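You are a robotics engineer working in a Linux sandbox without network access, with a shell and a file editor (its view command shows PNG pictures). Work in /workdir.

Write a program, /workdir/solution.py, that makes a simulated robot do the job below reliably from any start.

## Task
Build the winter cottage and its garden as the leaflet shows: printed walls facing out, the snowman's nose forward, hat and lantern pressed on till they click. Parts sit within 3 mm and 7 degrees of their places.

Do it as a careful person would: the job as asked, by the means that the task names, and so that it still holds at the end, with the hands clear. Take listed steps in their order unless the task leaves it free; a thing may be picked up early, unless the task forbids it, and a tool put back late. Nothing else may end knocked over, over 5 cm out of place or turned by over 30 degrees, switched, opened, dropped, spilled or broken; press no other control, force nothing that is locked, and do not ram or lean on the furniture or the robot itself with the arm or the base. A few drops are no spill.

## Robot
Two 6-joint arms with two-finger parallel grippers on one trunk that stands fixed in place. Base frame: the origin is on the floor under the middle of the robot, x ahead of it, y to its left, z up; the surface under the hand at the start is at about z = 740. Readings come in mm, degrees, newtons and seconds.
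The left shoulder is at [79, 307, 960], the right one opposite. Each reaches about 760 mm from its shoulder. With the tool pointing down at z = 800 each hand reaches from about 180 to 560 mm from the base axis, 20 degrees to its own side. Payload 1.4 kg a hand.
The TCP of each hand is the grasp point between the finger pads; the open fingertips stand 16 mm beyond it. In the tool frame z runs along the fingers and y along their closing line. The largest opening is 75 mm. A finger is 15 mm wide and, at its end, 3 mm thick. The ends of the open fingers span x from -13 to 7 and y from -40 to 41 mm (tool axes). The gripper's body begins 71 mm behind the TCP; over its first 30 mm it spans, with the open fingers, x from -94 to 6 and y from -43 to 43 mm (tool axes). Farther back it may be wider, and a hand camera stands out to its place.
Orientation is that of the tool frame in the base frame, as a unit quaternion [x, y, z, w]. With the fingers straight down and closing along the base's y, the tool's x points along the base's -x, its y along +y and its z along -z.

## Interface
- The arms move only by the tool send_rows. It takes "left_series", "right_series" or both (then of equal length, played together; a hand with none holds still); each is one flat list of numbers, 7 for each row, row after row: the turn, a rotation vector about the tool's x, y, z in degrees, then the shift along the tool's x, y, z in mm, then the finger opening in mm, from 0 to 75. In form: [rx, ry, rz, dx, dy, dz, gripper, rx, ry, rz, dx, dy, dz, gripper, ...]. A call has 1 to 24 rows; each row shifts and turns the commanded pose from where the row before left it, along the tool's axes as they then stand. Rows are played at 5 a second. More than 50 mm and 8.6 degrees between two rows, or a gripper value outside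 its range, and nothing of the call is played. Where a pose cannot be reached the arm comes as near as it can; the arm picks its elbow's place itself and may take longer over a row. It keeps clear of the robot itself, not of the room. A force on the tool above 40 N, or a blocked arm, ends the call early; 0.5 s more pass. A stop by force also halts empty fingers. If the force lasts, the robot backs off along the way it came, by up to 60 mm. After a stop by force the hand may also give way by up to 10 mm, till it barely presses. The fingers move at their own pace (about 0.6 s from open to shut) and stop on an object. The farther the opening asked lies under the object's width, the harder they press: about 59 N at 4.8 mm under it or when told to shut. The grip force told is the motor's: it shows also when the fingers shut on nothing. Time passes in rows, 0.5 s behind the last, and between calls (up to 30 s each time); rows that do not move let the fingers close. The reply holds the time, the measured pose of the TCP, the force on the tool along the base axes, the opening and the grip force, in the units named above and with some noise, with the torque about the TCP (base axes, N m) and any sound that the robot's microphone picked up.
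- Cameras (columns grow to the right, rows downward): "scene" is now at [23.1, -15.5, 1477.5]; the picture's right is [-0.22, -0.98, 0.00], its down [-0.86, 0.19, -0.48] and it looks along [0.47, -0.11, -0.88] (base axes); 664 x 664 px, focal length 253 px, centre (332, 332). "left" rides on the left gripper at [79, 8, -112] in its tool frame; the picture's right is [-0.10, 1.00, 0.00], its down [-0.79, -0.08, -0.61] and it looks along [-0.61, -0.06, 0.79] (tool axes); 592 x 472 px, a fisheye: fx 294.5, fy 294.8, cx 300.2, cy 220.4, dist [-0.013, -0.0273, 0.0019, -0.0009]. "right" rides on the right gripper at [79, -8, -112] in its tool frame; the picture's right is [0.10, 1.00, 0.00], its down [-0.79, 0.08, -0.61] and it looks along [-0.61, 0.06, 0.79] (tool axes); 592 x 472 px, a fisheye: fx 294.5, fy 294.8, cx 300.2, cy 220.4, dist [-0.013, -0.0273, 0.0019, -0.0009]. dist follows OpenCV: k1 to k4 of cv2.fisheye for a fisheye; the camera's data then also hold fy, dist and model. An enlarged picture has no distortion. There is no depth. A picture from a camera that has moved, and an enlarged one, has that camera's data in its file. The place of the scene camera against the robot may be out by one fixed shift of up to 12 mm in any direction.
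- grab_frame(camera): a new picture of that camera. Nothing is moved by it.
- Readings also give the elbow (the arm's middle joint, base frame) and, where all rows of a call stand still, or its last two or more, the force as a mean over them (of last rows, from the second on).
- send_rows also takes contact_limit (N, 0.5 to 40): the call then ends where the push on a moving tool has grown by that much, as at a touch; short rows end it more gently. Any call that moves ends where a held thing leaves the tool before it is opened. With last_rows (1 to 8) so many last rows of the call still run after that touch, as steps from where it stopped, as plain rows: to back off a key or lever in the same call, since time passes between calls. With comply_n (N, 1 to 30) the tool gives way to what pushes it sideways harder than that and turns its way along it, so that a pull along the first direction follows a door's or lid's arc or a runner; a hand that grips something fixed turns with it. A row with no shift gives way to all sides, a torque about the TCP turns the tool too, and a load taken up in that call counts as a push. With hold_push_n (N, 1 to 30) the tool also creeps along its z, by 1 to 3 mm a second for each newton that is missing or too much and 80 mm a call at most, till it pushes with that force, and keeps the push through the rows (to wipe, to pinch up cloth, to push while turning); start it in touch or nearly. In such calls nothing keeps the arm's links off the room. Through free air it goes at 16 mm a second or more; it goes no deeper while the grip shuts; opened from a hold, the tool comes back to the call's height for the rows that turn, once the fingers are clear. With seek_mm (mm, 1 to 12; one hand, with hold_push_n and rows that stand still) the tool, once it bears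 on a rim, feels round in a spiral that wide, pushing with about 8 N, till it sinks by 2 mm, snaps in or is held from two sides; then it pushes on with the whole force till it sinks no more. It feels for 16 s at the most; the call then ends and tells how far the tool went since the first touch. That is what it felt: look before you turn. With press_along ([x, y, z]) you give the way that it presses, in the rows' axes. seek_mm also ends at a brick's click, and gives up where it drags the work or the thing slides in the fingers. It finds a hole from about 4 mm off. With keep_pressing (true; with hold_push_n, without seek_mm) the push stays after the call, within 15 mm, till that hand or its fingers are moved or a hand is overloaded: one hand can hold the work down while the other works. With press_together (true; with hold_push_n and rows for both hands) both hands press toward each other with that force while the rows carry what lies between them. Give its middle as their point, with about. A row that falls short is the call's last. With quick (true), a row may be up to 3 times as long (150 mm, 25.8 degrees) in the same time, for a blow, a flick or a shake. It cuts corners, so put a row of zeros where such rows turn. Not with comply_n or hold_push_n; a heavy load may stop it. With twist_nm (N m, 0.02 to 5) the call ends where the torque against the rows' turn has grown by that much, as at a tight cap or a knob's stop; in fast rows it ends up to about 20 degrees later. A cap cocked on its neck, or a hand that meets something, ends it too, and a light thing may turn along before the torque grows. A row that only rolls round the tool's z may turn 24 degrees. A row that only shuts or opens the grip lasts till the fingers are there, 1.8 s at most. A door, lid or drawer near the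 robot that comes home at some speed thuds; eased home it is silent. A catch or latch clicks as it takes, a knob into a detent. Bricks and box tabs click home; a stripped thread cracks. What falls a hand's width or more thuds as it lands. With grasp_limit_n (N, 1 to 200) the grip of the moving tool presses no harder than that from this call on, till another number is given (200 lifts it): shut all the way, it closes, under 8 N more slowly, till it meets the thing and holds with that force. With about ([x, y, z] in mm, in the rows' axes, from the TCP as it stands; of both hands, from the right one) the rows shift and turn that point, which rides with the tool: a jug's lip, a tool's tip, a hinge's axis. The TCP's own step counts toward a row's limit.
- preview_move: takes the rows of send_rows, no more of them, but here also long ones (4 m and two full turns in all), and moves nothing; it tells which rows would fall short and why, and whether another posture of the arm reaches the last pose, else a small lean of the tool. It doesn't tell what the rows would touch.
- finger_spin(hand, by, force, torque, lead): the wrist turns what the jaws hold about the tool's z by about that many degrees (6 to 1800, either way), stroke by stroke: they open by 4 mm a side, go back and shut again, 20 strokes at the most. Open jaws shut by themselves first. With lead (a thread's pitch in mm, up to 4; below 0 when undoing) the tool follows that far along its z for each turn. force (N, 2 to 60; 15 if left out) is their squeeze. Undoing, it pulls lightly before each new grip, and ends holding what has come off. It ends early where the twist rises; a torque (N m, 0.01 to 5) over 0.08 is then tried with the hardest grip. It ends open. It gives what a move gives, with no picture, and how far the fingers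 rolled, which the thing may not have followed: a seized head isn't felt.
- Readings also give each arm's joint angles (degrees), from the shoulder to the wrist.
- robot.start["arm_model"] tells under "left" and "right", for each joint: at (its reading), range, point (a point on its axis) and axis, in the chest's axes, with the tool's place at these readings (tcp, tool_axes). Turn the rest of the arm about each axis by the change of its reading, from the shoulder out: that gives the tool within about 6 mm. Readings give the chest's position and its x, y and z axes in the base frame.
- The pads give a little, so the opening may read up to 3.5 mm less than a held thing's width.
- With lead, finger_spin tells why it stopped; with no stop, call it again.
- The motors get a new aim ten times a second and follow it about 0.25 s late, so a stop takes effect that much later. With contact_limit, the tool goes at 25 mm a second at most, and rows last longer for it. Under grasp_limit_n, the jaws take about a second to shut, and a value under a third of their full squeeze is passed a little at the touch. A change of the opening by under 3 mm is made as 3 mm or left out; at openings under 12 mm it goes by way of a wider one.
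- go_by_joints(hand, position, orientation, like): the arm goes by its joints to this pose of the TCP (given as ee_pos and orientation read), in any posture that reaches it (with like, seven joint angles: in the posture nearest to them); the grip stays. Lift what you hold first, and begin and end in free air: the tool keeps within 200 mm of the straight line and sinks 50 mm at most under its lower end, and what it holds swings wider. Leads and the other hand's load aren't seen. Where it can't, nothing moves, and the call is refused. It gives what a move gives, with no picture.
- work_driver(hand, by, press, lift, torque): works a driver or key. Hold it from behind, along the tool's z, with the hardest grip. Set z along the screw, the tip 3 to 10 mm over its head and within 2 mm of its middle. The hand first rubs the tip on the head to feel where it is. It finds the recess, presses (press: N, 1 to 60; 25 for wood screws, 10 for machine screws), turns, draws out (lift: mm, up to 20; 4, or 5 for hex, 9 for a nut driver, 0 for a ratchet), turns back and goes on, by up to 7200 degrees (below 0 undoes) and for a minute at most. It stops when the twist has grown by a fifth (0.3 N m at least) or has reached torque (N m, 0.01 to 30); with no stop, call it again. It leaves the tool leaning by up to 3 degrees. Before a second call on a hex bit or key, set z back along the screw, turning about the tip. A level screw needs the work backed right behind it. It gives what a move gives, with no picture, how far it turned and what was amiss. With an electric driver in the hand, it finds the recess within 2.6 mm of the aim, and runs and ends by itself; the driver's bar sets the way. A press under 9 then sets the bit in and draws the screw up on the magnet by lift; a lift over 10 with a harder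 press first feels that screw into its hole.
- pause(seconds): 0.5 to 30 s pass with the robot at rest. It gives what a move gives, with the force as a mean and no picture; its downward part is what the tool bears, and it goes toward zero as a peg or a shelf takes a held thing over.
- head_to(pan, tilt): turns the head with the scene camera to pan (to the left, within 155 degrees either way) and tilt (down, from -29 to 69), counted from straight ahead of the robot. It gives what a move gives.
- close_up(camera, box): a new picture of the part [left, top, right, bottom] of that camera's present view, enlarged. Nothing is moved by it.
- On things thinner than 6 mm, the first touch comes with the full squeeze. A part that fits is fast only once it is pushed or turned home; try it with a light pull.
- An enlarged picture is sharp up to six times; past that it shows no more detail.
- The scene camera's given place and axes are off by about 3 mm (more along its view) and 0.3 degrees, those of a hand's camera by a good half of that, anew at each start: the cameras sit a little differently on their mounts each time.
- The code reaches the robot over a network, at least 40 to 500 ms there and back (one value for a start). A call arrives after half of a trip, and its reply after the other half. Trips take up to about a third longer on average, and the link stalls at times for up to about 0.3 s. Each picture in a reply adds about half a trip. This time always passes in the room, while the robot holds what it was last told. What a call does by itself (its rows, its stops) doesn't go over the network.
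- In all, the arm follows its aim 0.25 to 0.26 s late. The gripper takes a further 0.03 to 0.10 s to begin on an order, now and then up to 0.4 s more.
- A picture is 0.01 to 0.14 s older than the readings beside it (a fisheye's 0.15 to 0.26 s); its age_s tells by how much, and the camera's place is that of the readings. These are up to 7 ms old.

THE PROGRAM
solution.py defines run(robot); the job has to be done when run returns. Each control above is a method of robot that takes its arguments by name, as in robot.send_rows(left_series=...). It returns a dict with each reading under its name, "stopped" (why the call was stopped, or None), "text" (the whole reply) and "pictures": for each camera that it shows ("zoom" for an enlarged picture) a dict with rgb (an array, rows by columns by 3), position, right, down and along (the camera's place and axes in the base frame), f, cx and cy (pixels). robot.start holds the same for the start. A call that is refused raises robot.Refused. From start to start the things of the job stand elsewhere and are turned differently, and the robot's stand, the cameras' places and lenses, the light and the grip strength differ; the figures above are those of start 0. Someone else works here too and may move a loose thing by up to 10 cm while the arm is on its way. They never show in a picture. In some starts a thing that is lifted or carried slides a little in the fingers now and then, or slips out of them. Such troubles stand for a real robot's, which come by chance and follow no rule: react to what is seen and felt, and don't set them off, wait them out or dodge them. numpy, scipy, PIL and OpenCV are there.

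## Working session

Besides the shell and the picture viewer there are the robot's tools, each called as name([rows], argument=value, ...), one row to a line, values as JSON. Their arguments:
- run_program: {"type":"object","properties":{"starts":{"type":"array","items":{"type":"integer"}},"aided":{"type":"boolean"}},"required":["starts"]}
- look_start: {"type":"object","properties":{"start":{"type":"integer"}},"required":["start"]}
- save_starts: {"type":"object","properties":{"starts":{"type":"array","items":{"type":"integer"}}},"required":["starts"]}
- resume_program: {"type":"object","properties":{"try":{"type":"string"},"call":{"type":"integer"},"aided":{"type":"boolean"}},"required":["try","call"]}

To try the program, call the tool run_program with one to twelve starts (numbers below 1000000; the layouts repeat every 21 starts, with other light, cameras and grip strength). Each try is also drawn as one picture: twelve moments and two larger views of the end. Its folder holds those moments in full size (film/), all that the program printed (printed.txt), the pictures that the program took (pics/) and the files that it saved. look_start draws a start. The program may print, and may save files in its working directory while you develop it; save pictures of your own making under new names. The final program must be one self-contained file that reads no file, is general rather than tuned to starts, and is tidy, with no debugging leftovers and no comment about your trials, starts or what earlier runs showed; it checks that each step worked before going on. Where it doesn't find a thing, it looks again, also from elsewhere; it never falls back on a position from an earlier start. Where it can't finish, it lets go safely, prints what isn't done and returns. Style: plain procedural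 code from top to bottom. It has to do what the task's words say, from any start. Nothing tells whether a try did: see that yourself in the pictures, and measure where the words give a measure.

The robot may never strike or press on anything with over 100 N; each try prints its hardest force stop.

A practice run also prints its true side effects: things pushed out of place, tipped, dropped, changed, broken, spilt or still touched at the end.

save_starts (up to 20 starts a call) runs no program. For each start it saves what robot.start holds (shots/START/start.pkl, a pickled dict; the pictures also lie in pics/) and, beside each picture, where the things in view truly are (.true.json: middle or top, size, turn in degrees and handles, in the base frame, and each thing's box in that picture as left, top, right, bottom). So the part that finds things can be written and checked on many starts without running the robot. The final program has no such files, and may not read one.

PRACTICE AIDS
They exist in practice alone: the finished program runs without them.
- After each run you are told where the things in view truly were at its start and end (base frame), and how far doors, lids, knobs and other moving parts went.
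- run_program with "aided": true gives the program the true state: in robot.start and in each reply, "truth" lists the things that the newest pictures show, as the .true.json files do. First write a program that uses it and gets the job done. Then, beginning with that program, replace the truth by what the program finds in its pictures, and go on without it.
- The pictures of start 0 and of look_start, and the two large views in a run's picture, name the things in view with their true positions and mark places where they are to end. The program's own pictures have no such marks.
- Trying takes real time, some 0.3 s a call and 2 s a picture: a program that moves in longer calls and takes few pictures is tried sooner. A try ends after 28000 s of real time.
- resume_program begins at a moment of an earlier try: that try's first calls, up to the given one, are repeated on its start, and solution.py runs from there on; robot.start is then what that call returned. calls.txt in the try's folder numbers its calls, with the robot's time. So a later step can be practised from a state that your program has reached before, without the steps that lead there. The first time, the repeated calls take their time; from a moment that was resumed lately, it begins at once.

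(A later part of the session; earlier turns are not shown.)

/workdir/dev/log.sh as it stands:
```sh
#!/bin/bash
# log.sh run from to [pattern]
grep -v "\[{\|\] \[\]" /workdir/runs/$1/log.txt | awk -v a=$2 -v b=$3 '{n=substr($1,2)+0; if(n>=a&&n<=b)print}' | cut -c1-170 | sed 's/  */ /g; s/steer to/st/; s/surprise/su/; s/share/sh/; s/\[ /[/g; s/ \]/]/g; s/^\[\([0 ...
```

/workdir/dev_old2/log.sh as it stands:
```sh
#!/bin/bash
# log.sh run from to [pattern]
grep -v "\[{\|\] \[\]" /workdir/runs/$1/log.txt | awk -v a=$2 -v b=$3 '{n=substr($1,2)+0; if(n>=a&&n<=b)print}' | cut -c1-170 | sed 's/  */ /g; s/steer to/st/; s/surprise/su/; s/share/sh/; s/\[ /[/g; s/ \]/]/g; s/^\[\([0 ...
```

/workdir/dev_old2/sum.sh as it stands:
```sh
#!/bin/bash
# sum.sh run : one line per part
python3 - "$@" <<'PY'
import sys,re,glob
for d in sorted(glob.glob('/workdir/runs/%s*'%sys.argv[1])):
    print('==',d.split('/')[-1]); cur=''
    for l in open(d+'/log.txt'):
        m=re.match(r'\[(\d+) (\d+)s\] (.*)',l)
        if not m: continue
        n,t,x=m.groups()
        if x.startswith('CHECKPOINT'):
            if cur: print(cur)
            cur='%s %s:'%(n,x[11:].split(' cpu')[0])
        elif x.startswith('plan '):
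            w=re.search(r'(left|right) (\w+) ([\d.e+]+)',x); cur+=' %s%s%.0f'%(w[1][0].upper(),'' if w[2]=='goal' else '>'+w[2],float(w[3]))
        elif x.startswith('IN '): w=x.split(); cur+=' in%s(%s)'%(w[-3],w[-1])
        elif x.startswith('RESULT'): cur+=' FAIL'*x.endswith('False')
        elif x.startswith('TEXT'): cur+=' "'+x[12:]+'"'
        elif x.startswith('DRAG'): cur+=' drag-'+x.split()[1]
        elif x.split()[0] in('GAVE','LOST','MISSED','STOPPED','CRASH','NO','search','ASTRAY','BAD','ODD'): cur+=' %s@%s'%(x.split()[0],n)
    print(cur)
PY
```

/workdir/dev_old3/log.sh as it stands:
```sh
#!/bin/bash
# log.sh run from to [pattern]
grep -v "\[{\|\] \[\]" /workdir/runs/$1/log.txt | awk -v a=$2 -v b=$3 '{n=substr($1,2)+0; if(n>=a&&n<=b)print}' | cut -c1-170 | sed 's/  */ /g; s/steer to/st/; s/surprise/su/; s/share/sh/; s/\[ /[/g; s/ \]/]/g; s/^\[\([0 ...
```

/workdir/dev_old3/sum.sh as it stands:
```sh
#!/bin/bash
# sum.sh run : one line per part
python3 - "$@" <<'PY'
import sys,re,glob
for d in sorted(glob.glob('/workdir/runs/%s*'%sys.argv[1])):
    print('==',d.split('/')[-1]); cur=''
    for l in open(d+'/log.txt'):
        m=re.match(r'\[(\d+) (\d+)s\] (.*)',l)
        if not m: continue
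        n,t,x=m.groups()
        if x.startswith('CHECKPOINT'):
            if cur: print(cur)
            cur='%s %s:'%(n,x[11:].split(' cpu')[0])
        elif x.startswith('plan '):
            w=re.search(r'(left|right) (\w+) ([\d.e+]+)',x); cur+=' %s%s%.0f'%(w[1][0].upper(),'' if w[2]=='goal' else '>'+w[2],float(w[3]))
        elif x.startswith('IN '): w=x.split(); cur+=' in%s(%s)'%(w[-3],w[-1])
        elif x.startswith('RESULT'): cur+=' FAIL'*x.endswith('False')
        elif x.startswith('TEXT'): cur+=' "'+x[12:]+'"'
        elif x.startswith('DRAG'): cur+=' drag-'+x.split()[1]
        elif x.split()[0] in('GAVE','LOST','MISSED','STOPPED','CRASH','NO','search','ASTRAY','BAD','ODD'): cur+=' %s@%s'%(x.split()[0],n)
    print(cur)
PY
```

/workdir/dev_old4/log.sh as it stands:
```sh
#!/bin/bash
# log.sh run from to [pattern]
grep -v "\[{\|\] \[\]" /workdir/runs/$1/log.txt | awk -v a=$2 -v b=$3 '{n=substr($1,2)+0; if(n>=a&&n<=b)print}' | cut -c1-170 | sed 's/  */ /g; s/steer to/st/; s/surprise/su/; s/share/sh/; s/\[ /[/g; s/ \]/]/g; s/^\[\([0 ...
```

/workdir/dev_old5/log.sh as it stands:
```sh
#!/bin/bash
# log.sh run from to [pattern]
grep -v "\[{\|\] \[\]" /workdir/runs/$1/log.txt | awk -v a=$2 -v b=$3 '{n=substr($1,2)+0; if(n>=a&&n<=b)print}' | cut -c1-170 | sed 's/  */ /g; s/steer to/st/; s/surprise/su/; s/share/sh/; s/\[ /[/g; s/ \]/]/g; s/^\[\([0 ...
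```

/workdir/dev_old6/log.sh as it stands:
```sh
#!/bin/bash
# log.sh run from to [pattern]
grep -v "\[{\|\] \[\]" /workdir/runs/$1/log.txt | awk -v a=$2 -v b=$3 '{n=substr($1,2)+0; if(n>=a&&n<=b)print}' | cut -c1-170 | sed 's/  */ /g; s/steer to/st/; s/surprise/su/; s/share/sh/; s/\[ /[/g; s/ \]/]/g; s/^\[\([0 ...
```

```bash
cd /workdir; dev/sum.sh 030 | sed 's/ other@[0-9]*//g' | cut -c1-900
```

```text
== 030_start26
105 window gable: L15 MISSED@116 L>base20 MISSED@129 L18 in0(-1.2)
242 roof: BAD@251 ADJUST@251 R3 in0(-1.5)
489 hat: R2 "snap" in2(-0.1)
745 end: 1351
== 030_start33
71 door gable: drag-rack L9 in0(1.2)
266 roof: BAD@272 ADJUST@272 BAD@295 ADJUST@295 R4 in0(-0.5)
358 teal tree: R1 in1(-0.2) BAD@393 R1 in1(0.9)
862 end: 1639
== 030_start38
47 tea light: L3 MISSED@56 R3 in0(-1.4)
83 door gable: drag-rack L7 SLID@122 in2(0.7)
149 window gable: drag-base L>base18 in2(1.2) R5 in0(1.4)
326 roof: BAD@335 ADJUST@335 R3 in0(-0.8)
547 snowman head: NOPLAN@547 search@556 NOPLAN@560 FAIL
561 hat: FAIL
714 review: NOPLAN@741 FAIL FAIL
771 end: 1451
== 030_start39
229 roof: BAD@240 ADJUST@240 R2 in0(-0.7)
281 green tree: L3 MISSED@290 R3 SLID@324 in2(-0.2) BAD@348 search@357 L>None31 L8 in0(-2.3)
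772 review: BAD@813 NOPLAN@813 FAIL
854 end: 1712
== 030_start42
72 door gable: drag-rack L10 in0(-0.9)
111 window gable: R>None12 drag-base drag-base L>base20 in0(0.1) R9 in3(-0.3)
340 roof: BAD@346 ADJUST@346 R2 in0(-1.2)
554 snowman head: L>None16 R3 R3 in1(-0.9)
864 end: 1656
== 030_start44

162 side wall 1: L>base17 in1(0.1) R6 in3(-0.4)
253 side wall 2: L9 in2(1.2)
309 roof: BAD@318 ADJUST@318 R2 in0(-1.8)
636 fence 1: R3 in2(0.0)
825 end: 1617
== 030_start45
186 roof: BAD@195 ADJUST@195 R2 in0(-0.6)
264 teal tree: R2 in2(1.4) BAD@308 R1 MISSED@315 R3 in0(1.4)
588 fence 1: R4 in2(0.3)
703 review: BAD@744 NOPLAN@744 FAIL
788 end: 1504
== 030_start46
159 side wall 2: L6 NODIP@204 in4(0.8)
230 roof: BAD@239 ADJUST@239 BAD@262 ADJUST@262 R2 in0(-0.6)
446 lantern: L27 "snap" in2(-0.6)
652 fence 2: L1 in2(0.2)
815 end: 1492
== 030_start48

76 door gable: L>None29 drag-rack L>base16 in0(0.5) L2 in0(0.1)
149 window gable: L>None18 drag-base L5 in0(-0.3)
347 teal tree: L5 in0(-0.3) BAD@381 L3 in0(0.3)
567 snowman head: NOPLAN@567 search@576 R>None28 L17 in0(0.4)
624 hat: L7 "snap" in2(-0.8)
837 review: BAD@849 L1 MISSED@867 L2 in0(0.5) BAD@915 L4 in0(0.0) BAD@965 ADJUST@965
1006 end: 1803
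== 030_start56
86 door gable: L>None12 drag-rack L8 in0(1.0)
154 window gable: drag-base MISSED@162 drag-base drag-base L>base17 in1(0.2) R5 in0(1.5)
369 roof: BAD@375 ADJUST@375 R2 in0(-1.0)
632 hat: R2 "snap" in2(-0.2)
912 end: 1910
== 030_start61
 search@54 search@71
212 roof: BAD@221 ADJUST@221 L2 in0(-0.5)
292 teal tree: R2 in0(-1.8)
430 snowman head: L12 SLID@443 in1(0.7)
714 end: 1560
== 030_start97
502 hat: R2 R2 "snap" in1(-0.2)
761 end: 1431
```

```bash
cd /workdir; dev/log.sh 030_start45 735 790 | cut -c1-260; echo ------; dev/log.sh 030_start39 805 830 | cut -c1-260; echo -----; dev/log.sh 030_start38 540 565 | cut -c1-260
```

```text
735 fit lamp post sh 0.40 n 126 col 0.47 su 2.2 d [-0.7 -0.5 -2.9] [0.6 -0.7 0.]
735 fit lamp post sh 0.48 n 159 col 0.53 su 1.1 d [4.4 -3.4 1.] [6.5 7.6 -0.]
737 fit base sh 0.96 n 64 su 0.5 d [0. 0.2 0.5] [0. -0.1 0.]
738 fit lamp post sh 0.43 n 95 col 0.48 su 2.2 d [-1.3 -0.1 -2.1] [-0.1 -1.1 -0.]
738 fit lamp post sh 0.50 n 130 col 0.61 su 1.2 d [5. -2.3 -0.2] [5. 8.9 -0.]
743 fit base sh 0.95 n 63 su 0.6 d [0.6 0.7 0.1] [0. -0. 0.1]
744 fit lamp post sh 0.48 n 117 col 0.46 su 2.2 d [0.5 0.5 -2.9] [-0.3 0.3 0.]
744 fit lamp post sh 0.59 n 156 col 0.27 su 1.3 d [5.1 -1.6 0.8] [3.7 9.6 -0.]
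744 check lamp post shift 3.0 angle 0.4 True
744 BAD lamp post 2
744 NO PLAN lamp post
744 RESULT lamp post False
746 fit base sh 0.97 n 73 su 0.4 d [-0.4 -0.2 0.] [-0. 0. -0.1]
747 fit lantern sh 0.36 n 95 col 0.17 su 0.8 d [0.3 0.2 -0.6] [-0.3 0.3 0.]
749 fit base sh 0.84 n 98 su 0.9 d [-1. -0.9 -0.5] [-0.1 0.1 -0.1]
750 fit lantern sh 0.59 n 95 col 0.04 su 1.8 d [-0.1 -0.8 0.6] [-0.1 0.2 0.]
750 check lantern shift 1.0 angle 0.2 True
750 RESULT lantern True
755 fit base sh 0.97 n 89 su 0.6 d [-0.1 -0.7 -0.2] [-0.1 0. -0.1]
756 nose 0.87 median 0.03 turn 0
756 fit snowman head sh 0.84 n 64 col 0.13 su 0.3 d [-0. 0.1 0.2] [-0.1 -0.2 -0.3]
756 vs snowman head true-mine [-1. -0.5 0.8] tilt 0/0 yaw -98/-98 foot,top [0.3 0.3]
756 check snowman head shift 0.2 angle 0.4 True
756 RESULT snowman head True
758 fit base sh 0.97 n 87 su 0.4 d [-0.3 -0.1 -0.2] [-0. 0.1 -0.]
759 fit hat sh 0.77 n 114 col 0.73 su 0.7 d [0.2 0.3 0.4] [-0.1 0.2 -0.]
759 check hat shift 0.6 angle 0.2 True
759 RESULT hat True
762 fit base sh 0.93 n 54 su 0.7 d [0.9 -0.2 0.3] [0.1 -0.1 -0.1]
763 fit gate post 1 sh 0.78 n 98 col 0.62 su 1.1 d [0.3 -0.5 -0.] [0.4 -0.1 0.1]
763 check gate post 1 shift 0.6 angle 0.4 True
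763 RESULT gate post 1 True
765 fit base sh 0.95 n 42 su 0.5 d [-0.4 0.1 -0.1] [-0. 0. 0.1]
766 fit gate post 2 sh 0.76 n 82 col 0.55 su 1.1 d [-0.3 -0.5 0.7] [0.1 0. -0.1]
766 check gate post 2 shift 0.9 angle 0.1 True
766 RESULT gate post 2 True
768 fit base sh 0.97 n 54 su 0.4 d [0.1 -0.1 0.] [-0. -0. 0.1]
769 fit fence 1 sh 0.81 n 216 col 0.29 su 0.7 d [0.1 0.2 0.3] [-0.1 0.1 0.1]
769 vs fence 1 true-mine [-0.6 -0.4 0.5] tilt 0/0 yaw 173/-7 foot,top [-0.2 0.2]
769 check fence 1 shift 0.3 angle 0.2 True
769 RESULT fence 1 True
774 fit base sh 0.91 n 82 su 1.1 d [0.5 1.5 -0.1] [0. 0. 0.2]
775 fit fence 2 sh 0.59 n 262 col 0.24 su 1.5 d [0.4 -0.3 0.2] [0.5 -0.1 -0.2]
775 vs fence 2 true-mine [-0.5 -0.1 0.5] tilt 0/1 yaw -8/173 foot,top [-0.2 0.3]
775 check fence 2 shift 0.6 angle 0.6 True
775 RESULT fence 2 True
780 fit base sh 0.97 n 53 su 0.5 d [0.2 0.8 0.3] [0.1 -0.1 0.]
781 fit fence 3 sh 0.64 n 266 col 0.26 su 1.0 d [0.1 0.4 -0.1] [-0.1 -0.2 -0.]
781 vs fence 3 true-mine [-1.1 -0.5 0.8] tilt 0/0 yaw -97/-97 foot,top [0.1 0.5]
781 check fence 3 shift 0.4 angle 0.2 True
781 RESULT fence 3 True
784 fit base sh 0.97 n 30 su 0.3 d [0. -0.2 -0.2] [-0. 0. -0.1]
785 fit fence 4 sh 0.63 n 255 col 0.62 su 1.1 d [0.3 -0.4 0.1] [0.4 0.9 0.1]
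785 vs fence 4 true-mine [-0.5 -0.7 0.7] tilt 0/1 yaw -97/-97 foot,top [0. 0.3]
785 check fence 4 shift 0.5 angle 1.0 True
785 RESULT fence 4 True
788 CHECKPOINT end cpu 100 MB 231
------
806 fit base sh 0.93 n 38 su 0.3 d [0.1 0.2 0.1] [0.1 0. -0.]
807 fit lamp post sh 0.49 n 115 col 0.36 su 2.3 d [-0.3 -0.3 -3.2] [0.4 0. 0.]
807 vs lamp post true-mine [5.7 -0.1 4.2] tilt 10/0 yaw -165/-94 foot,top [2.2 5.2]
807 fit lamp post sh 0.79 n 155 col 0.70 su 1.8 d [1. -4.8 1.5] [5.8 5. 0.]
807 vs lamp post true-mine [4.4 4.4 -0.5] tilt 10/8 yaw -165/-94 foot,top [-1.8 0.6]
807 check lamp post shift 5.2 angle 7.7 True
812 fit base sh 0.97 n 64 su 0.9 d [0.1 -0.6 -0.2] [0. 0. -0.]
813 fit lamp post sh 0.31 n 104 col 0.29 su 1.8 d [-1.1 -0.9 0.4] [0.6 -0.9 -0.]
813 vs lamp post true-mine [6.5 0.4 0.6] tilt 10/1 yaw -165/-94 foot,top [-1.3 1.6]
813 fit lamp post sh 0.73 n 129 col 0.63 su 0.8 d [1.7 2.6 1.1] [-3.9 3.9 -0.]
813 vs lamp post true-mine [3.7 -3. -0.1] tilt 10/5 yaw -165/-94 foot,top [-1.5 0.9]
813 check lamp post shift 3.3 angle 5.5 True
813 BAD lamp post 2
813 NO PLAN lamp post
813 RESULT lamp post False
815 fit base sh 0.97 n 96 su 0.8 d [-0.7 -0.5 -0.2] [0.1 0. -0.2]
816 fit lantern sh 0.56 n 104 col 0.81 su 4.3 d [0.2 -0.7 5.6] [1.5 0.3 -0.1]
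816 check lantern shift 5.7 angle 1.5 True
816 RESULT lantern True
821 fit base sh 0.98 n 100 su 0.8 d [0.1 -1. -0.1] [-0.1 0. -0.1]
822 nose 0.77 median 0.03 turn 0
822 fit snowman head sh 0.85 n 79 col 0.36 su 1.1 d [0.2 -0.1 0.9] [-0.3 -0.6 0.4]
822 vs snowman head true-mine [0.3 0.6 0.1] tilt 0/1 yaw -94/-93 foot,top [-0.3 -0.5]
822 check snowman head shift 0.9 angle 0.8 True
822 RESULT snowman head True
824 fit base sh 0.98 n 95 su 1.3 d [-0.6 1. -0.3] [0. 0.1 0.1]
825 fit hat sh 0.78 n 114 col 0.81 su 1.4 d [0.5 -0.1 1.3] [-0.1 0.5 0.]
825 check hat shift 1.4 angle 0.5 True
825 RESULT hat True
828 fit base sh 0.98 n 57 su 0.6 d [0.4 -0.3 0.] [0.1 -0. -0.1]
829 fit gate post 1 sh 0.82 n 97 col 0.89 su 0.8 d [-0.1 -0.5 0.] [0.4 -0.3 0.2]
829 vs gate post 1 true-mine [0.4 0.5 0.7] tilt 0/1 yaw -94/-94 foot,top [0.1 0.5]
829 check gate post 1 shift 0.5 angle 0.6 True
829 RESULT gate post 1 True
-----
540 st [0.6 0.1 -1.] off [1.9 -1.8 1.] [2.0, 1.4, -4.2] 15.0
541 TEXT heard: snap
541 st [1. -0.9 -1.] off [1.7 1.1 -1.3] [-1.5, -0.6, 2.1] 15.0
541 IN lantern attempt 0 high -1.3
545 fit base sh 0.97 n 127 su 0.8 d [-0.8 0.6 -0.3] [0. 0.1 0.1]
546 fit lantern sh 0.84 n 87 col 0.80 su 1.0 d [-0.4 0.4 -0.1] [0.1 -0.2 0.]
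546 check lantern shift 0.5 angle 0.3 True
546 RESULT lantern True
547 CHECKPOINT snowman head cpu 72 MB 208
547 NO PLAN snowman head
556 search snowman head None 0.21 [311.38 -80.87 756.99] None
559 fit base sh 0.93 n 262 su 1.6 d [-2.1 -1.5 -0.1] [-0.1 0.1 -0.3]
560 fit snowman head sh 0.82 n 120 col 0.50 su 0.3 d [0.4 -0.3 -0.1] [-0. -0. -1.]
560 vs snowman head true-mine [-0.6 2.3 0.6] tilt 0/180 yaw -112/68 foot,top [0.1 0.1]
560 fit snowman head sh 0.82 n 120 col 0.50 su 1.0 d [-2.6 0.5 -0.1] [-0. -0. -1.]
560 vs snowman head true-mine [-0.6 2.3 0.6] tilt 0/180 yaw -112/68 foot,top [0.1 0.1]
560 NO PLAN snowman head
560 RESULT snowman head False
561 CHECKPOINT hat cpu 79 MB 208
561 RESULT hat False
562 CHECKPOINT gate post 1 cpu 79 MB 208
562 plan gate post 1 right goal 2.6 [8. 30. 119. 2. 97. 11.]
```

```bash
cd /workdir/dev; cat look.py
```

```text
# ---------------------------------------------------------------- looking

LOOSENESS = {"roof": ((1, 2.5), (1.5, 1.5, 2)), "snowman head": ((0.5, 0.5), (1, 1, 10))}  # mm and degrees, in its place


def zoom_box(lens, points, least):
    uv = project(lens, points)
    half = np.clip((uv.max(0) - uv.min(0)).max() / 2, least, 200)
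    middle = np.clip((uv.max(0) + uv.min(0)) / 2, half, np.array(lens["rgb"].shape[1::-1]) - half)
    return [int(n) for n in np.hstack([middle - half, middle + half])]


def hand_view(cell, arm, points=None):
    """What a hand's camera sees: all of it, or enlarged round these points."""
    hand, T = arm["hand"], camera_pose(arm)
    if points is None:
        picture = cell["robot"].grab_frame(camera=hand)["pictures"][hand]
    else:
        box = zoom_box(dict(arm["lens"], T=T), points, 50)
        picture = cell["robot"].close_up(camera=hand, box=box)["pictures"]["zoom"]
    view = dict(make_view(picture), T=T)
    if "wood" in arm:
        view["wood"] = arm["wood"]
    return view


def hand_screens(cell, arm, with_load=True):
    T = tool_pose(arm)
    screens = [(hand_shape(arm["hand"], arm["width"] + 0.5), T, 1.5), (PLATE, np.eye(4), 5)]
    if arm["holds"] and with_load:
        thing = cell["things"][arm["holds"]]
        screens.append((thing["form"], T @ thing["grip"], 2.0))
    return screens


def around(form, T, margin):
    """Points that span a shape with a margin."""
    low, high = form["corners"].min(0) - margin, form["corners"].max(0) + margin
    return apply(T, box(*np.stack([low, high], 1).ravel()))


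def move_board(cell, name, T):
    """Gives a board a new place on the table, and with it all that stands in it."""
    T = pose(turn("z", heading(T)), (T[0, 3], T[1, 3], TABLE + BOARDS[name]))
    change = T @ inv(cell["things"][name]["T"])
    for other, thing in standing(cell).items():
        if other == name or thing["on"] == name:
            thing["T"] = T if other == name else change @ thing["T"]


def board_marks(cell, name, screens):
    """The edges that show where a board is: its own, and those of the parts that wait in the rack or the holder."""
    members = [other for other, thing in standing(cell).items() if other == name or name != "base" and thing["on"] == name]
    screens = screens_of(cell, members, 1.5) + screens
    back = inv(cell["things"][name]["T"])
    members = [(cell["things"][other]["form"], back @ cell["things"][other]["T"]) for other in members]

    def marks(view, T):
        placed = [(form, T @ P, -0.2) for form, P in members]
        return np.vstack([visible_marks(form, P, view["T"][:3, 3], screens + placed[:k] + placed[k + 1:])
                          for k, (form, P, _) in enumerate(placed)])
    return marks


def sight_board(cell, arm, views, name, pivot, tries=3):
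    """Finds a board in the hand's pictures, and shares what is amiss between the board and the arm's errors.

    The later tries allow for more: that the arm is known less well, and that the board has been shifted.
    """
    board, marks, known = cell["things"][name], board_marks(cell, name, hand_screens(cell, arm)), arm["doubt"]
    loose = np.diag((0.12 * ERRORS) ** 2)
    loose[PASSING, PASSING] = 0.28 ** 2 * np.eye(6)
    plans = [(0, 0.25, 0.05), (1, 0.25, 0.05)] if name == "base" else [(0, 1.2, 0.4), (0, 6, 2)]
    for loosened, shift, angle in (plans + [(1, 12, 3)])[:tries]:
        arm["doubt"], own = known + loosened * loose, spread((shift, shift, 0.15), (0.05, 0.05, angle))
        before = camera_doubt(arm, pivot) + own
        found = fit(views, marks, board["T"], pivot, 2 * before)
        trace_board(name, found, arm, views, marks, pivot)
        if found["count"] < 12:
            arm["doubt"] = known
            return True
        if found["share"] > 0.55 - 0.07 * loosened and found["surprise"] < 3.2:
            break
    else:
        arm["doubt"] = known
        return False
    for last in (False, True):
        if last:
            found = fit(views, marks, board["T"], pivot, before, False)
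        doubt = arm["doubt"]
        learn_errors(arm, pivot, own, found)
        arm["doubt"] = arm["doubt"] if last else doubt
        move_board(cell, name, shifted(board["T"], pivot, own @ np.linalg.solve(before, found["twist"])))
        for view in views:
            view["T"] = camera_pose(arm)
    return True


def sight_boards(cell, arm, view, pivot):
    """Takes the camera's bearings from the board that a picture shows best."""
    counts = {}
    for name in BOARDS:
        marks = board_marks(cell, name, hand_screens(cell, arm))(view, cell["things"][name]["T"])
        counts[name] = in_picture(view, project(view, marks[:, :3])).sum()
    name = max(counts, key=lambda name: counts[name] * (3 if name == "base" else 1))
    if counts[name] > 70:
        sight_board(cell, arm, [view], name, pivot, 1)


def sight_thing(cell, arm, view, name, T, doubt):
    """Fits a standing thing to a hand's picture, starting at T."""
    form = cell["things"][name]["form"]
    screens = screens_of(cell, [name]) + hand_screens(cell, arm)
    found = fit_shape([view], form, T, doubt, screens)
    found["colour"] = colour_match(view, form, found["T"], screens)[0]
    trace(name, found, [view], form, found["T"], screens)
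    return found


def sight_seated(cell, arm, name, on, place, rise):
    """Fits a part to its place in a board or on a pin; it may lean, and stand too high by about so many mm.

    Returns the fit, or None if the board itself isn't where it was thought.
    """
    thing = cell["things"][name]
    if not sight_board(cell, arm, [hand_view(cell, arm)], on if on in BOARDS else "base", pose_on(cell, on, place)[:3, 3]):
        return None
    T = pose_on(cell, on, place)
    shift, angles = LOOSENESS.get(thing["kind"], ((0.4, 0.3), (2, 0.5, 0.3)) if thing["kind"] in FLAT else ((0.5, 0.5), 1))
    swing = carried(np.eye(6), T[:3, 3], middle_of(thing, T))
    close = hand_view(cell, arm, around(thing["form"], T, 9))
    turned = by_its_nose(close, T) if name == "snowman head" else None
    T = T if turned is None else turned
    found = sight_thing(cell, arm, close, name, T, swing @ spread(shift + (rise,), angles, T[:3, :3]) @ swing.T)
    if found["share"] < 0.5 and thing["kind"] in HOLES:
        leaning = sight_thing(cell, arm, close, name, T, swing @ spread((1.5, 1.5, 3), (10, 10, 0.1)) @ swing.T)
        found = leaning if leaning["share"] > max(0.55, found["share"] + 0.15) else found
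    found["shows"] = found["count"] >= 12 and (found["share"] > 0.4 or found["share"] > 0.3 and found["colour"] > 0.5)
    return found


def worth_of(found):
    return found["colour"] * (0.2 + found["share"])


def sight_loose(cell, arm, name):
    """Looks at a part that lies loose. Tells whether it is about as thought; if not, it is looked for nearby.

    One that has fallen may lean on something, so it takes two looks to know its pose.
    """
    thing, wide = cell["things"][name], hand_view(cell, arm)
    form, known = thing["form"], thing["doubt"]
    sight_boards(cell, arm, wide, middle_of(thing))
    screens = screens_of(cell, [name]) + hand_screens(cell, arm)
    if covered(screens, wide["T"][:3, 3], apply(thing["T"], form["skin"][::5, :3])).mean() > 0.75:
        say("HIDDEN", name)
        return False
    near = match_near(wide, form, [match_near(wide, form, [thing["T"]], 9, screens)[1]], 2.4, screens)[1]
    upright = abs(near[2, 2]) > 0.999
    close = hand_view(cell, arm, around(form, near, 9))
    doubt = spread((3, 3, 0.2), (0.3, 0.3, 0.1 if thing["kind"] in ROUND and upright else 6))
    if thing["fallen"] and not upright:
        doubt = spread(4, 7) if known is None else known + spread(1, 1)
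    doubt = doubt + 0.5 * camera_doubt(arm, middle_of(thing, near))
    found = max((sight_thing(cell, arm, close, name, T, doubt) for T in (near, thing["T"])), key=worth_of)
    turned = by_its_nose(close, found["T"]) if name == "snowman head" and near[2, 2] > 0.99 else found["T"]
    if turned is not None and apart(thing, turned, found["T"])[2] > 5:
        found = sight_thing(cell, arm, close, name, turned, doubt)
    if found["share"] < 0.5 or worth_of(found) < 0.3:
        score, other, on = max((find_part(cell, view, name, hand_screens(cell, arm)) for view in (close, wide)),
                               key=lambda entry: entry[0])
        say("other", name, "%.2f against %.2f" % (score, worth_of(found)), None if other is None else apart(thing, found["T"], other).round())
        if score > max(worth_of(found) + 0.05, 0.2):
            _, shift, angle = apart(thing, found["T"], other)
            if shift < 5 and angle < 12:
                found = sight_thing(cell, arm, close, name, other, doubt)
            elif shift < 135:
                thing.update(T=other, on=on, sure=False, doubt=None)
                return False
    if found["share"] < 0.35 or worth_of(found) < (0.08 if found["share"] > 0.62 else 0.2):
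        forget(thing)
        return False
    settled = upright or known is not None or not thing["fallen"]
    thing.update(T=found["T"], haunts=[], doubt=2 * found["cov"], sure=settled and (thing["sure"] or turned is not None))
    return thing["sure"]


def sight_part(cell, arm, name):
    """Looks at a part from the hand over it and corrects its place. Tells whether it is about where it was thought."""
    thing = cell["things"][name]
    if thing["on"] is None:
        return sight_loose(cell, arm, name)
    board = thing["on"]
    found = sight_seated(cell, arm, name, board, inv(cell["things"][board]["T"]) @ thing["T"], 0.4)
    if found is None:
        find_board_again(cell, board)
    elif found["shows"]:
        thing.update(T=found["T"], unseen=0)
        return True
    else:
        thing["unseen"] += 1
        if thing["unseen"] % 3 == 0:
            forget(thing)
    return False


def sight_load(cell, arm, view, wary):
    """Fits the held part to a picture: where it was gripped, or else where it may have slid to."""
    thing, T = cell["things"][arm["holds"]], tool_pose(arm)
    screens = screens_of(cell) + hand_screens(cell, arm, False)
    pinch, start = apply(T, (0, 0, thing["pad"])), T @ thing["gripped"]
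    askew = 1.5 if thing["kind"] in BALLS else 0.7
    spin = spread(0, (0, 0, 10 * (arm["holds"] == "snowman head")), start[:3, :3])
    fits = []
    for shift, angle in (((1, 0.6, 1), (askew, 1.5, askew)), ((4, 0.8, 4), (2 * askew, 8, 2 * askew))):
        found = fit([view], lambda _, now: visible_marks(thing["form"], now, view["T"][:3, 3], screens),
                    start, pinch, spread(shift, angle, T[:3, :3]) + spin)
        trace("held " + arm["holds"], found, [view], thing["form"], found["T"], screens)
        fits.append(found)
        if found["share"] > max(0.55, 0.85 * thing["showed"]) and found["surprise"] < 3 and not wary:
            break
    slid = fits[-1]["share"] > fits[0]["share"] + (0.03 if wary else 0.2)
    if fits[slid]["share"] > 0.35:
        if slid != thing["slid"]:
            say("SLID", slid)
            thing.update(slid=slid, trim=np.zeros(3), touches=0)
        thing.update(grip=pose(None, thing["trim"]) @ inv(T) @ fits[slid]["T"], showed=fits[slid]["share"])


# ---------------------------------------------------------------- surveying and searching

def scene_views(cell):
    """The table as the head sees it with the arms out of the way: enlarged piece by piece, and whole."""
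    park(cell)
    wide = make_view(cell["robot"].grab_frame(camera="scene")["pictures"]["scene"])
    tiles = []
    for x in (580, 310):
        for y in (260, -60, -380):
            box = zoom_box(wide, [(x, y, 750)], 0.25 * wide["f"])
            tiles.append(make_view(cell["robot"].close_up(camera="scene", box=box)["pictures"]["zoom"]))
    views = mosaic(tiles), wide
    for view in views:
        view["T"] = cell["level"] @ view["T"]
    return views


def survey(cell):
    """Finds the boards, the leaflet and the loose parts. The base, level on the table, sets the frame for all."""
    cell.update(things={}, level=np.eye(4))
    view, wide = scene_views(cell)
    T = find_base(cell, view)
    if T is None:
        return False
    eye = view["T"][:3, 3]
    level = pose(turn("z", heading(T)), eye + (T[:3, 3] - eye) * (TABLE + BOARDS["base"] - eye[2]) / (T[2, 3] - eye[2]))
    cell["level"] = level @ inv(T)
    view["T"], wide["T"] = cell["level"] @ view["T"], cell["level"] @ wide["T"]
    add_thing(cell, "base", "base", level)
    if not (find_rack(cell, view) and find_holder(cell, view)):
        return False
    find_leaflet(cell, wide)
    for name in LOOSE:
        add_thing(cell, name, name, None)
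        score, T, on = find_part(cell, view, name)
        say("survey", name, round(score, 2), on, None if T is None else T[:3, 3].round())
        if score > 0.2:
            usual = abs(T[2, 2] - np.cos(np.radians(RESTS[name][2][0][1]))) < 0.2
            cell["things"][name].update(T=T, on=on, sure=score > 0.42 and usual and name != "snowman head")
    sides = np.hstack([apply(thing["T"], thing["form"]["corners"])[:, 1]
                       for name, thing in standing(cell).items() if thing["sure"] or name not in LOOSE])
    cell["band"] = sides.min() - 25, sides.max() + 25
    cell["front"] = find_front(view, cell["band"])
    return True


def viewpoints(cell, arm, point, distances, offsets=((0, 0),)):
    """Tool poses from which a hand's camera sees a point, with room under the hand, and their costs."""
    bearing = np.degrees(np.arctan2(point[1] - 300 * SIDE[arm["hand"]], point[0] - 60))
    poses = np.array([pose(R, point - far * R @ (-0.3, 0, 0.95) + turn("z", bearing) @ (ahead, aside, 0))
                      for spin in range(-120, 121, 30) for lean in (-15, 0, 15, 30) for roll in (-25, 0, 25)
                      for R in [turn("z", bearing + spin) @ turn("y", -lean) @ turn("x", roll) @ DOWN]
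                      for far in distances for ahead, aside in offsets])
    return poses, pose_costs(arm, lifted(poses, -25), 75, room_maps(cell)) + strain(arm, lifted(poses, 10))


def calibrate(cell, arm):
    """Looks at the base from several postures, to learn how the arm's links stand off their motors."""
    base, used = cell["things"]["base"]["T"][:3, 3], np.zeros((0, 6))
    offsets = [(ahead, aside) for ahead in (-110, -40, 40) for aside in (-70, 70)]
    park(cell, arm)
    for k in range(5):
        poses, costs = viewpoints(cell, arm, base + (0, 0, 10), (140, 190), offsets)
        joints = inverse(arm["hand"], poses) / (15, 15, 20, 20, 20, 45)
        worth = -costs if k == 0 else np.linalg.norm(joints[:, None] - used, axis=2).min(1) - 0.25 * costs
        used = np.vstack([used, joints[worth.argmax()]])
        travel(cell, arm, poses[worth.argmax()], 75)
        view = hand_view(cell, arm)
        if sight_board(cell, arm, [view], "base", base) and "wood" not in arm:
            arm["wood"] = wood_colour(view)


def look_at(cell, points, distances, eyes):
    """Takes a hand to where its camera sees these points best, away from the places in eyes. Returns the arm or None."""
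    screens, choices = screens_of(cell, (), -0.3), []
    for arm in cell["arms"].values():
        poses, costs = viewpoints(cell, arm, points.mean(0), distances)
        for k in np.argsort(costs)[:120:2]:
            eye = (poses[k] @ arm["seat"])[:3, 3]
            unseen = covered(screens, eye, points) | at_trunk(np.linspace(points, eye, 20, axis=1), 3, True)
            again = sum(np.exp(-(np.linalg.norm(eye - other) / 90) ** 2) for other in eyes)
            way = np.linalg.norm(eye - points.mean(0)) / 60 + np.linalg.norm(eye - camera_pose(arm)[:3, 3]) / 400
            choices.append((0.4 * costs[k] + 12 * unseen.mean() + 8 * again + way, arm, poses[k]))
    cost, arm, T = min(choices, key=lambda choice: choice[0])
    if not np.isfinite(cost):
        return None
    park(cell, arm)
    eyes.append((T @ arm["seat"])[:3, 3])
    return arm if travel(cell, arm, T, 75) else None


def look_at_part(cell, name, eyes):
    thing = cell["things"][name]
    marks = thing["form"]["marks"][:, :3]
    return look_at(cell, apply(thing["T"], marks[::1 + len(marks) // 60]), (70, 110, 160), eyes)


def confirm(cell, name):
    """Looks at a part from close by, and again where it then seems to be. Tells whether its place is known."""
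    thing, eyes = cell["things"][name], []
    for _ in range(4):
        arm = None if thing["T"] is None else look_at_part(cell, name, eyes)
        if arm and sight_part(cell, arm, name):
            side = middle_of(thing)[1]
            cell["band"] = min(cell["band"][0], side - 45), max(cell["band"][1], side + 45)
            return True
    if thing["T"] is not None:
        forget(thing)
    return False


def search(cell, name):
    """Looks for a part: where it may have stuck, from the head, then by the hands from place to place."""
    thing = cell["things"][name]
    while thing["haunts"]:
        on, place = thing["haunts"].pop()
        thing.update(T=pose_on(cell, on, place), on=on if on in BOARDS else "base", unseen=1)
        if confirm(cell, name):
            return True
    last = (cell["front"], 0, TABLE) if thing["last"] is None else middle_of(thing, thing["last"]) * (1, 1, 0) + (0, 0, TABLE)
    places = grid(cell["front"] + 10, 700, cell["band"][0] + 70, cell["band"][1], 170, TABLE).reshape(-1, 3)
    for place in [None, last] + sorted(places, key=lambda p: np.linalg.norm((p - last) * (2, 1, 1))):
        if place is None:
            view, screens = scene_views(cell)[0], []
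        else:
            arm = look_at(cell, ring(55, TABLE + 25, 12, place[:2]), (130, 180), [])
            if arm is None:
                continue
            view, screens = hand_view(cell, arm), hand_screens(cell, arm)
            sight_boards(cell, arm, view, np.array(place))
        score, T, on = find_part(cell, view, name, screens)
        say("search", name, place, round(score, 2), T if T is None else T[:3, 3], on)
        if score > 0.16:
            thing.update(T=T, on=on, sure=False, doubt=None)
            if confirm(cell, name):
                return True
    return False


def find_board_again(cell, name):
    """Looks from the head for a board that isn't where it was thought."""
    view, T = scene_views(cell)[0], cell["things"][name]["T"]
    marks = board_marks(cell, name, [])
    fits = [fit([view], marks, pose(None, shift) @ T, T[:3, 3] + shift, spread((22, 22, 0.3), (0.1, 0.1, 9)))
            for shift in grid(-90, 90, -90, 90, 45).reshape(-1, 3)]
    T = max(fits, key=lambda found: found["share"])["T"]
    found = fit([view], marks, T, T[:3, 3], spread((3, 3, 0.3), (0.1, 0.1, 1.5)))
    say("search", name, round(found["share"], 2), (found["T"] - cell["things"][name]["T"])[:3, 3])
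    if found["share"] > 0.5:
        move_board(cell, name, found["T"])
```

```bash
cd /workdir/dev; cat plan.py
```

```text
# ---------------------------------------------------------------- choosing grips

GRIPS = {  # heights on the part where it may be pinched, where along the fingers, its width there, the squeeze (N)
    "tea light": ([13.5], 11, 36, 20), "roof": ([66], 7, 18, 30),
    "window gable": ([55, 68], 4, 3, 40), "door gable": ([55, 68], 4, 3, 40), "side wall": ([42], 4, 3, 40),
    "fence": ([17], 6, 3, 40), "gate post": ([30], 6, 12, 30),
    "green tree": ([32], 14, 28.4, 22), "teal tree": ([28], 14, 25.4, 22), "gold tree": ([25], 14, 23, 22),
    "snowman body": ([25.5], 9, 28.6, 25), "lamp post": ([23], 11, 10.4, 30),
    "snowman head": ([8.5], 11.5, 22, 25), "hat": ([9.5], 11.5, 14, 40), "lantern": ([4.5], 12, 15, 55)}
END_GRIPS = {"fence": ([15], 9, 68, 40), "lantern": ([10.5], 13, 21, 15)}  # the same, from end to end
FLAT = WALLS + ("fence",)


def likenesses(kind):
    """The turns about its own z that leave a part looking the same."""
    count = 36 if kind in ROUND else {"gate post": 4, "fence": 2, "roof": 2}.get(kind, 1)
    return np.array([pose(turn("z", 360 * k / count)) for k in range(count)])


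def hold_of(kind, grip):
    """With the tool at this pose in a part's axes: the heights for it, where along the fingers, the width, the squeeze."""
    by_ends = kind in END_GRIPS and abs(grip[2 if kind in ROUND else 0, 1]) > 0.7
    return (END_GRIPS if by_ends else GRIPS)[kind]


def grips_of(cell, kind):
    """The tool poses in which a part may be held, in the part's axes, and how much each is disliked."""
    if kind not in cell["grips"]:
        spins = range(0, 360 // len(likenesses(kind)), 90 if kind in ("roof", "fence") else 180)
        leans = range(-75, 76, 5) if kind in FLAT else range(-130, 131, 5)
        if kind == "snowman head":
            spins, leans = (70, 80, 90, 100, 110, 250, 270, 290), leans[::2]
        turns = [(turn("z", spin) @ turn("y", -lean), min((lean / 22) ** 2, 4 + abs(lean) / 22))
                 for spin in spins for lean in leans]
        if kind == "lantern":
            turns += [(turn("z", spin) @ turn("x", roll), 3) for spin in (0, 5) for roll in (90, -90)]
        poses, costs = [], []
        for R, cost in turns:
            R = R @ DOWN
            heights, pad, width, _ = hold_of(kind, R)
            solids = hand_shape("right", width + 3)["solids"]
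            by_ends = width != GRIPS[kind][2]
            cost += 6 * by_ends + (6 * (R[1, 0] > 0) + 5 * R[0, 0] ** 2) * (kind == "snowman head")
            for k, height in enumerate(heights):
                grip = pose(R, (0, 0, height) - R @ (2 * (pad > 12.5), 0, pad))
                if (distance_to(solids, apply(inv(grip), cell["forms"][kind]["skin"][:, :3])) > 0).all():
                    poses.append(grip)
                    costs.append(cost + 0.3 * k)
        cell["grips"][kind] = np.array(poses), np.array(costs)
    return cell["grips"][kind]


def grip_costs(cell, kind, T, gap, maps, failed=(), leeway=0):
    """For each hand and grip, the least cost of holding a part that stands at T, and the tool's pose for it.

    gap: by how much the fingers are to open beyond the part; failed: (hand, tool pose) that didn't work there.
    """
    grips = grips_of(cell, kind)[0]
    poses = T @ likenesses(kind) @ grips[:, None]
    widths = np.array([hold_of(kind, grip)[2] for grip in grips])
    costs = np.zeros((2,) + poses.shape[:2])
    for k, hand in enumerate(SIDE):
        for width in set(widths):
            some = poses[widths == width]
            costs[k, widths == width] = pose_costs(cell["arms"][hand], some.reshape(-1, 4, 4),
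                                                   min(width + gap - 1.5 * leeway, 75), maps, leeway).reshape(some.shape[:2])
        for other, tool in failed:
            if other == hand:
                costs[k] += 1 + 5 * np.exp(((poses[..., :3, :3] * tool[:3, :3]).sum((2, 3)) - 3) / 0.3)
    return costs.min(2), poses[np.arange(len(grips)), costs.argmin(2)]


def pose_on(cell, on, place):
    """The pose of a place given in the axes of the thing named, or else of the robot. A pin faces as the base does."""
    if on is None:
        return place
    T = cell["things"][on]["T"]
    return T @ pose(turn("z", 0 if on in BOARDS else heading(cell["things"]["base"]["T"]) - heading(T))) @ place


def apart(thing, A, B):
    """How far two poses of a part are from each other: at its foot and its middle in mm, and in degrees."""
    alike = A @ likenesses(thing["kind"])
    off = inv(alike[(alike[:, :3, :3] * B[:3, :3]).sum((1, 2)).argmax()]) @ B
    angles = np.degrees(rotvec(off[:3, :3])) * (1, 1, thing["kind"] not in ROUND)
    return np.linalg.norm([off[:3, 3], middle_of(thing, off) - thing["form"]["centre"], angles], axis=1)


def free_spots(cell, name, maps, count):
    """Places on the table, in reach of both hands where possible, with room all round for a part."""
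    free = (maps[..., 0] == 0).astype(np.uint8)
    free[:int(cell["front"] - MAP_CORNER[0])] = 0
    points = grid(230, 560, -420, 360, 10, TABLE).reshape(-1, 3)
    room = height_at(cv2.distanceTransform(free, cv2.DIST_L2, 3), points) - TABLE
    room -= 0.8 * cell["things"][name]["form"]["radius"]
    worth = np.where(room > 10, np.minimum(room, 45) - 0.08 * np.hypot(points[:, 0] - 340, points[:, 1]), -np.inf)
    spots = []
    while len(spots) < count and np.isfinite(worth.max()):
        spots.append(points[worth.argmax()])
        worth[np.linalg.norm(points - spots[-1], axis=1) < 70] = -np.inf
    return spots


def stopovers(cell, name, maps):
    """Where a part may be put down for a new grip: (the board that it then stands in, its place)."""
    form, kind = cell["things"][name]["form"], cell["things"][name]["kind"]
    if kind in FLAT:
        slots = [("base", pose(turn("z", a), (x, y, 0))) for x, y, a in SLOTS.values()]
        slots += [("rack", pose(None, (x, y, 0))) for x, y in RACK_SLOTS]
        return [(on, place @ pose(turn("z", a))) for on, place in slots for a in (0, 180)[:2 // len(likenesses(kind))]
                if height_at(maps[..., 0], apply(pose_on(cell, on, place), grid(-41, 41, 0, 0, 2))).max() < TABLE + 20]
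    found = []
    for spot in free_spots(cell, name, maps, 5):
        for a, b in RESTS[kind][2]:
            T = at_rest(form, turn("x", a) @ turn("y", b), TABLE)
            T[:2, 3] -= apply(T, form["centre"])[:2]
            yaws = [0] if kind in ROUND and abs(T[2, 2]) > 0.99 else range(0, 360, 30)
            found += [(None, pose(turn("z", yaw), spot * (1, 1, 0)) @ T) for yaw in yaws]
    return found


def plan_move(cell, name, later=None, leeway=0):
    """The first leg of the cheapest way to bring a part to its place, with stopovers if need be, or None.

    With later, which is the cell as it will be by then, the part is to wait at its first stopover.
    """
    thing = cell["things"][name]
    kind, maps = thing["kind"], room_maps(cell, [name])
    maps_then = room_maps(later, [name]) if later else maps
    dislike = grips_of(cell, kind)[1]
    take, tools = grip_costs(cell, kind, thing["T"], 11, maps, thing["failed takes"], leeway)
    goal = pose_on(later or cell, *STEPS[name])
    onward = grip_costs(cell, kind, goal, 7, maps_then, thing["failed puts"], leeway)[0] + dislike
    stops, leg, target = [STEPS[name]], onward + (np.inf if later else 0), np.zeros(take.shape, int)
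    if (take + leg).min() > 16 and np.isfinite(take).any():
        maps = np.maximum(maps, maps_then)
        stops += stopovers(cell, name, maps)
        poses = [pose_on(cell, *stop) for stop in stops[1:]]
        rests = np.array([grip_costs(cell, kind, T, 11, maps, thing["failed stops"])[0] for T in poses])
        risks = np.array([10 if T[2, 2] > 0.99 else 14 for T in poses])
        for _ in range(3 if poses else 0):
            through = rests + dislike + ((rests + onward).min((1, 2)) + risks)[:, None, None]
            target = np.where(through.min(0) < leg, through.argmin(0) + 1, target)
            leg, onward = np.minimum(leg, through.min(0)), np.minimum(onward, through.min(0))
    best = np.unravel_index((take + leg).argmin(), take.shape)
    if not np.isfinite((take + leg)[best]):
        return plan_move(cell, name, later, leeway + 1) if leeway < 2 else None
    return {"arm": cell["arms"][list(SIDE)[best[0]]], "tool": tools[best], "stop": stops[target[best]],
            "last leg": target[best] == 0, "cost": (take + leg)[best] + 12 * leeway}


def as_built(cell, name, board=None, T=None):
    """A copy of the cell as it will be when a part's turn comes, and with a board drawn to T."""
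    later = dict(cell, things={other: dict(thing) for other, thing in cell["things"].items()})
    if board:
        move_board(later, board, T)
    for other in list(STEPS)[:list(STEPS).index(name)]:
        later["things"][other].update(T=pose_on(later, *STEPS[other]), on="base")
    return later


def plan_drag(cell, board):
    """Where to draw a board if a flat part's place in it is barely in reach; else None."""
    things, now = cell["things"], cell["things"][board]["T"]
    places = {name: STEPS[name][1] if board == "base" else inv(now) @ thing["T"]
              for name, thing in standing(cell).items() if thing["on"] == "rack"}

    def costs_at(T):
        for name, place in places.items():
            kind, maps = things[name]["kind"], room_maps(as_built(cell, name, board, T), [name])
            for spare in (8, 0):
                costs = grip_costs(cell, kind, pose(None, (spare, 0, 0)) @ T @ place, 11 if board == "rack" else 7, maps)[0]
                cost = (costs + grips_of(cell, kind)[1]).min() + 8 - spare
                if np.isfinite(cost):
                    break
            yield np.clip(cost - 5, 0, 30)

    costs = list(costs_at(now))
    if max(costs, default=0) < 5:
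        return None
    members = [other for other, thing in things.items() if other == board or thing["on"] == board]
    others = widened(height_map(cell, members), 3)
    boards = widened(height_map(cell, [other for other in things if other == board or other not in BOARDS]), 3)
    choices = [(sum(costs) - 2, None)]
    for back in (15, 28, 40):
        for angle in (0, -10, 10, -19, 19):
            T = pose(None, (-back, 0, 0)) @ things[board]["home"] @ pose(turn("z", angle))
            outline = apply(T, things[board]["form"]["skin"][:, :3])
            if (height_at(boards, outline) == TABLE).all():
                effort = 0.02 * back + (0.2 if board == "base" else 0.05) * abs(angle)
                choices.append((sum(costs_at(T)) + effort + 3 * (height_at(others, outline) > TABLE).any(), T))
    return min(choices, key=lambda choice: choice[0])[1]


def plan_handle(cell, board, T):
    """By which of its walls, and how held, a board is best drawn to T: (name, arm, tool's pose), or None."""
    choices, arms = [(np.inf, None)], list(cell["arms"].values())
    for name, thing in standing(cell).items():
        if thing["on"] == board and thing["kind"] in WALLS:
            costs, tools = grip_costs(cell, thing["kind"], thing["T"], 11, room_maps(cell, [name]), thing["failed takes"])
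            costs += grips_of(cell, thing["kind"])[1]
            costs += [strain(arm, T @ inv(cell["things"][board]["T"]) @ tools[k]) for k, arm in enumerate(arms)]
            k = np.unravel_index(costs.argmin(), costs.shape)
            choices.append((costs[k], (name, arms[k[0]], tools[k])))
    return min(choices, key=lambda choice: choice[0])[1]


def plan_aside(cell, name, board=None, T=None):
    """The move that puts a loose part aside if it will be hard to take in its turn, or a board is to run into it."""
    thing, later = cell["things"][name], as_built(cell, name, board, T)
    if thing["T"] is None or thing["on"]:
        return None
    then = plan_move(later, name)
    cost = then["cost"] if then else np.inf
    if board and distance_to(cell["forms"][board]["solids"], apply(inv(T) @ thing["T"], thing["form"]["skin"][:, :3])).min() < 4:
        cost = np.inf
    move = plan_move(cell, name, later) if cost > 18 else None
    return move if move and move["cost"] < cost - 3 else None
```

```bash
cd /workdir; for s in 39 45; do echo == $s; grep -n "vs lamp post\|RESULT\|CHECKPOINT" runs/030_start$s/log.txt | awk -F: '{print $2}' | awk '$1>380' | grep -v CHECKPOINT | cut -c1-140 | head -40; done; echo; grep "vs lamp post" runs/030_start*/log.txt | awk '{print $1}' | sort | uniq -c | wc -l; for d in runs/030_start*; do echo $d $(grep "vs lamp post" $d/log.txt | tail -1 | cut -c1-120); done
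```

```text
== 39
[74 178s] RESULT tea light True
[106 236s] RESULT door gable True
[133 293s] RESULT window gable True
[186 408s] RESULT side wall 1 True
[228 489s] RESULT side wall 2 True
[252 536s] RESULT door gable True
[255 541s] RESULT window gable True
[280 586s] RESULT roof True
[409 844s] RESULT green tree True
[435 896s] RESULT teal tree True
[464 945s] RESULT gold tree True
[492 995s] RESULT snowman body True
[497 1003s] vs lamp post true-mine [-2.1 -1.7 -0. ] tilt 0/0 yaw -163/0 foot,top [-0. -0.]
[497 1003s] vs lamp post true-mine [-2.7 -1.6  0. ] tilt 0/0 yaw -163/0 foot,top [0.1 0. ]
[506 1024s] vs lamp post true-mine [0.2 0.4 0.1] tilt 0/0 yaw -166/-4 foot,top [0.2 0.1]
[518 1040s] vs lamp post true-mine [-0.1 -0.1  0.5] tilt 0/0 yaw -166/-94 foot,top [0.5 0.5]
[518 1040s] RESULT lamp post True
[546 1105s] vs lamp post true-mine [-0.4 -0.5  0. ] tilt 0/0 yaw -166/-4 foot,top [0. 0.]
[549 1108s] vs lamp post true-mine [-0.4 -0.5 -0. ] tilt 0/0 yaw -166/-4 foot,top [ 0. -0.]
[561 1128s] RESULT lantern True
[592 1180s] RESULT snowman head True
[618 1224s] RESULT hat True
[643 1267s] RESULT gate post 1 True
[668 1312s] RESULT gate post 2 True
[691 1356s] RESULT fence 1 True
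[715 1407s] RESULT fence 2 True
[742 1456s] RESULT fence 3 True
[771 1507s] RESULT fence 4 True
[775 1515s] RESULT roof True
[782 1529s] RESULT green tree True
[788 1546s] RESULT teal tree True
[798 1573s] RESULT gold tree True
[804 1591s] RESULT snowman body True
[807 1597s] vs lamp post true-mine [ 5.7 -0.1  4.2] tilt 10/0 yaw -165/-94 foot,top [2.2 5.2]
[807 1597s] vs lamp post true-mine [ 4.4  4.4 -0.5] tilt 10/8 yaw -165/-94 foot,top [-1.8  0.6]
[813 1615s] vs lamp post true-mine [6.5 0.4 0.6] tilt 10/1 yaw -165/-94 foot,top [-1.3  1.6]
[813 1615s] vs lamp post true-mine [ 3.7 -3.  -0.1] tilt 10/5 yaw -165/-94 foot,top [-1.5  0.9]
[813 1615s] RESULT lamp post False
[816 1619s] RESULT lantern True
[822 1635s] RESULT snowman head True
== 45
[76 175s] RESULT tea light True
[103 232s] RESULT door gable True
[129 296s] RESULT window gable True
[158 348s] RESULT side wall 1 True
[185 400s] RESULT side wall 2 True
[207 440s] RESULT door gable True
[210 445s] RESULT window gable True
[233 483s] RESULT roof True
[263 533s] RESULT green tree True
[337 655s] RESULT teal tree True
[366 706s] RESULT gold tree True
[391 751s] RESULT snowman body True
[415 794s] RESULT lamp post True
[471 907s] RESULT lantern True
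[516 991s] RESULT snowman head True
[542 1033s] RESULT hat True
[565 1071s] RESULT gate post 1 True
[587 1109s] RESULT gate post 2 True
[629 1180s] RESULT fence 1 True
[654 1228s] RESULT fence 2 True
[678 1271s] RESULT fence 3 True
[702 1313s] RESULT fence 4 True
[707 1322s] RESULT roof True
[711 1330s] RESULT green tree True
[717 1344s] RESULT teal tree True
[723 1360s] RESULT gold tree True
[726 1366s] RESULT snowman body True
[744 1409s] RESULT lamp post False
[750 1418s] RESULT lantern True
[756 1434s] RESULT snowman head True
[759 1437s] RESULT hat True
[763 1445s] RESULT gate post 1 True
[766 1448s] RESULT gate post 2 True
[769 1454s] RESULT fence 1 True
[775 1470s] RESULT fence 2 True
[781 1487s] RESULT fence 3 True
[785 1495s] RESULT fence 4 True

9
runs/030_start26
runs/030_start33
runs/030_start38 [738 1376s] vs lamp post true-mine [ 0.8 -0.5 0.1] tilt 0/0 yaw -15/-93 foot,top [0.1 0.1]
runs/030_start39 [813 1615s] vs lamp post true-mine [ 3.7 -3. -0.1] tilt 10/5 yaw -165/-94 foot,top [-1.5 0.9]
runs/030_start42
runs/030_start44
runs/030_start45
runs/030_start46
runs/030_start48 [953 1707s] vs lamp post true-mine [ 0.1 -0. 0.2] tilt 0/0 yaw -77/10 foot,top [0.2 0.2]
runs/030_start56
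runs/030_start61
runs/030_start97
```

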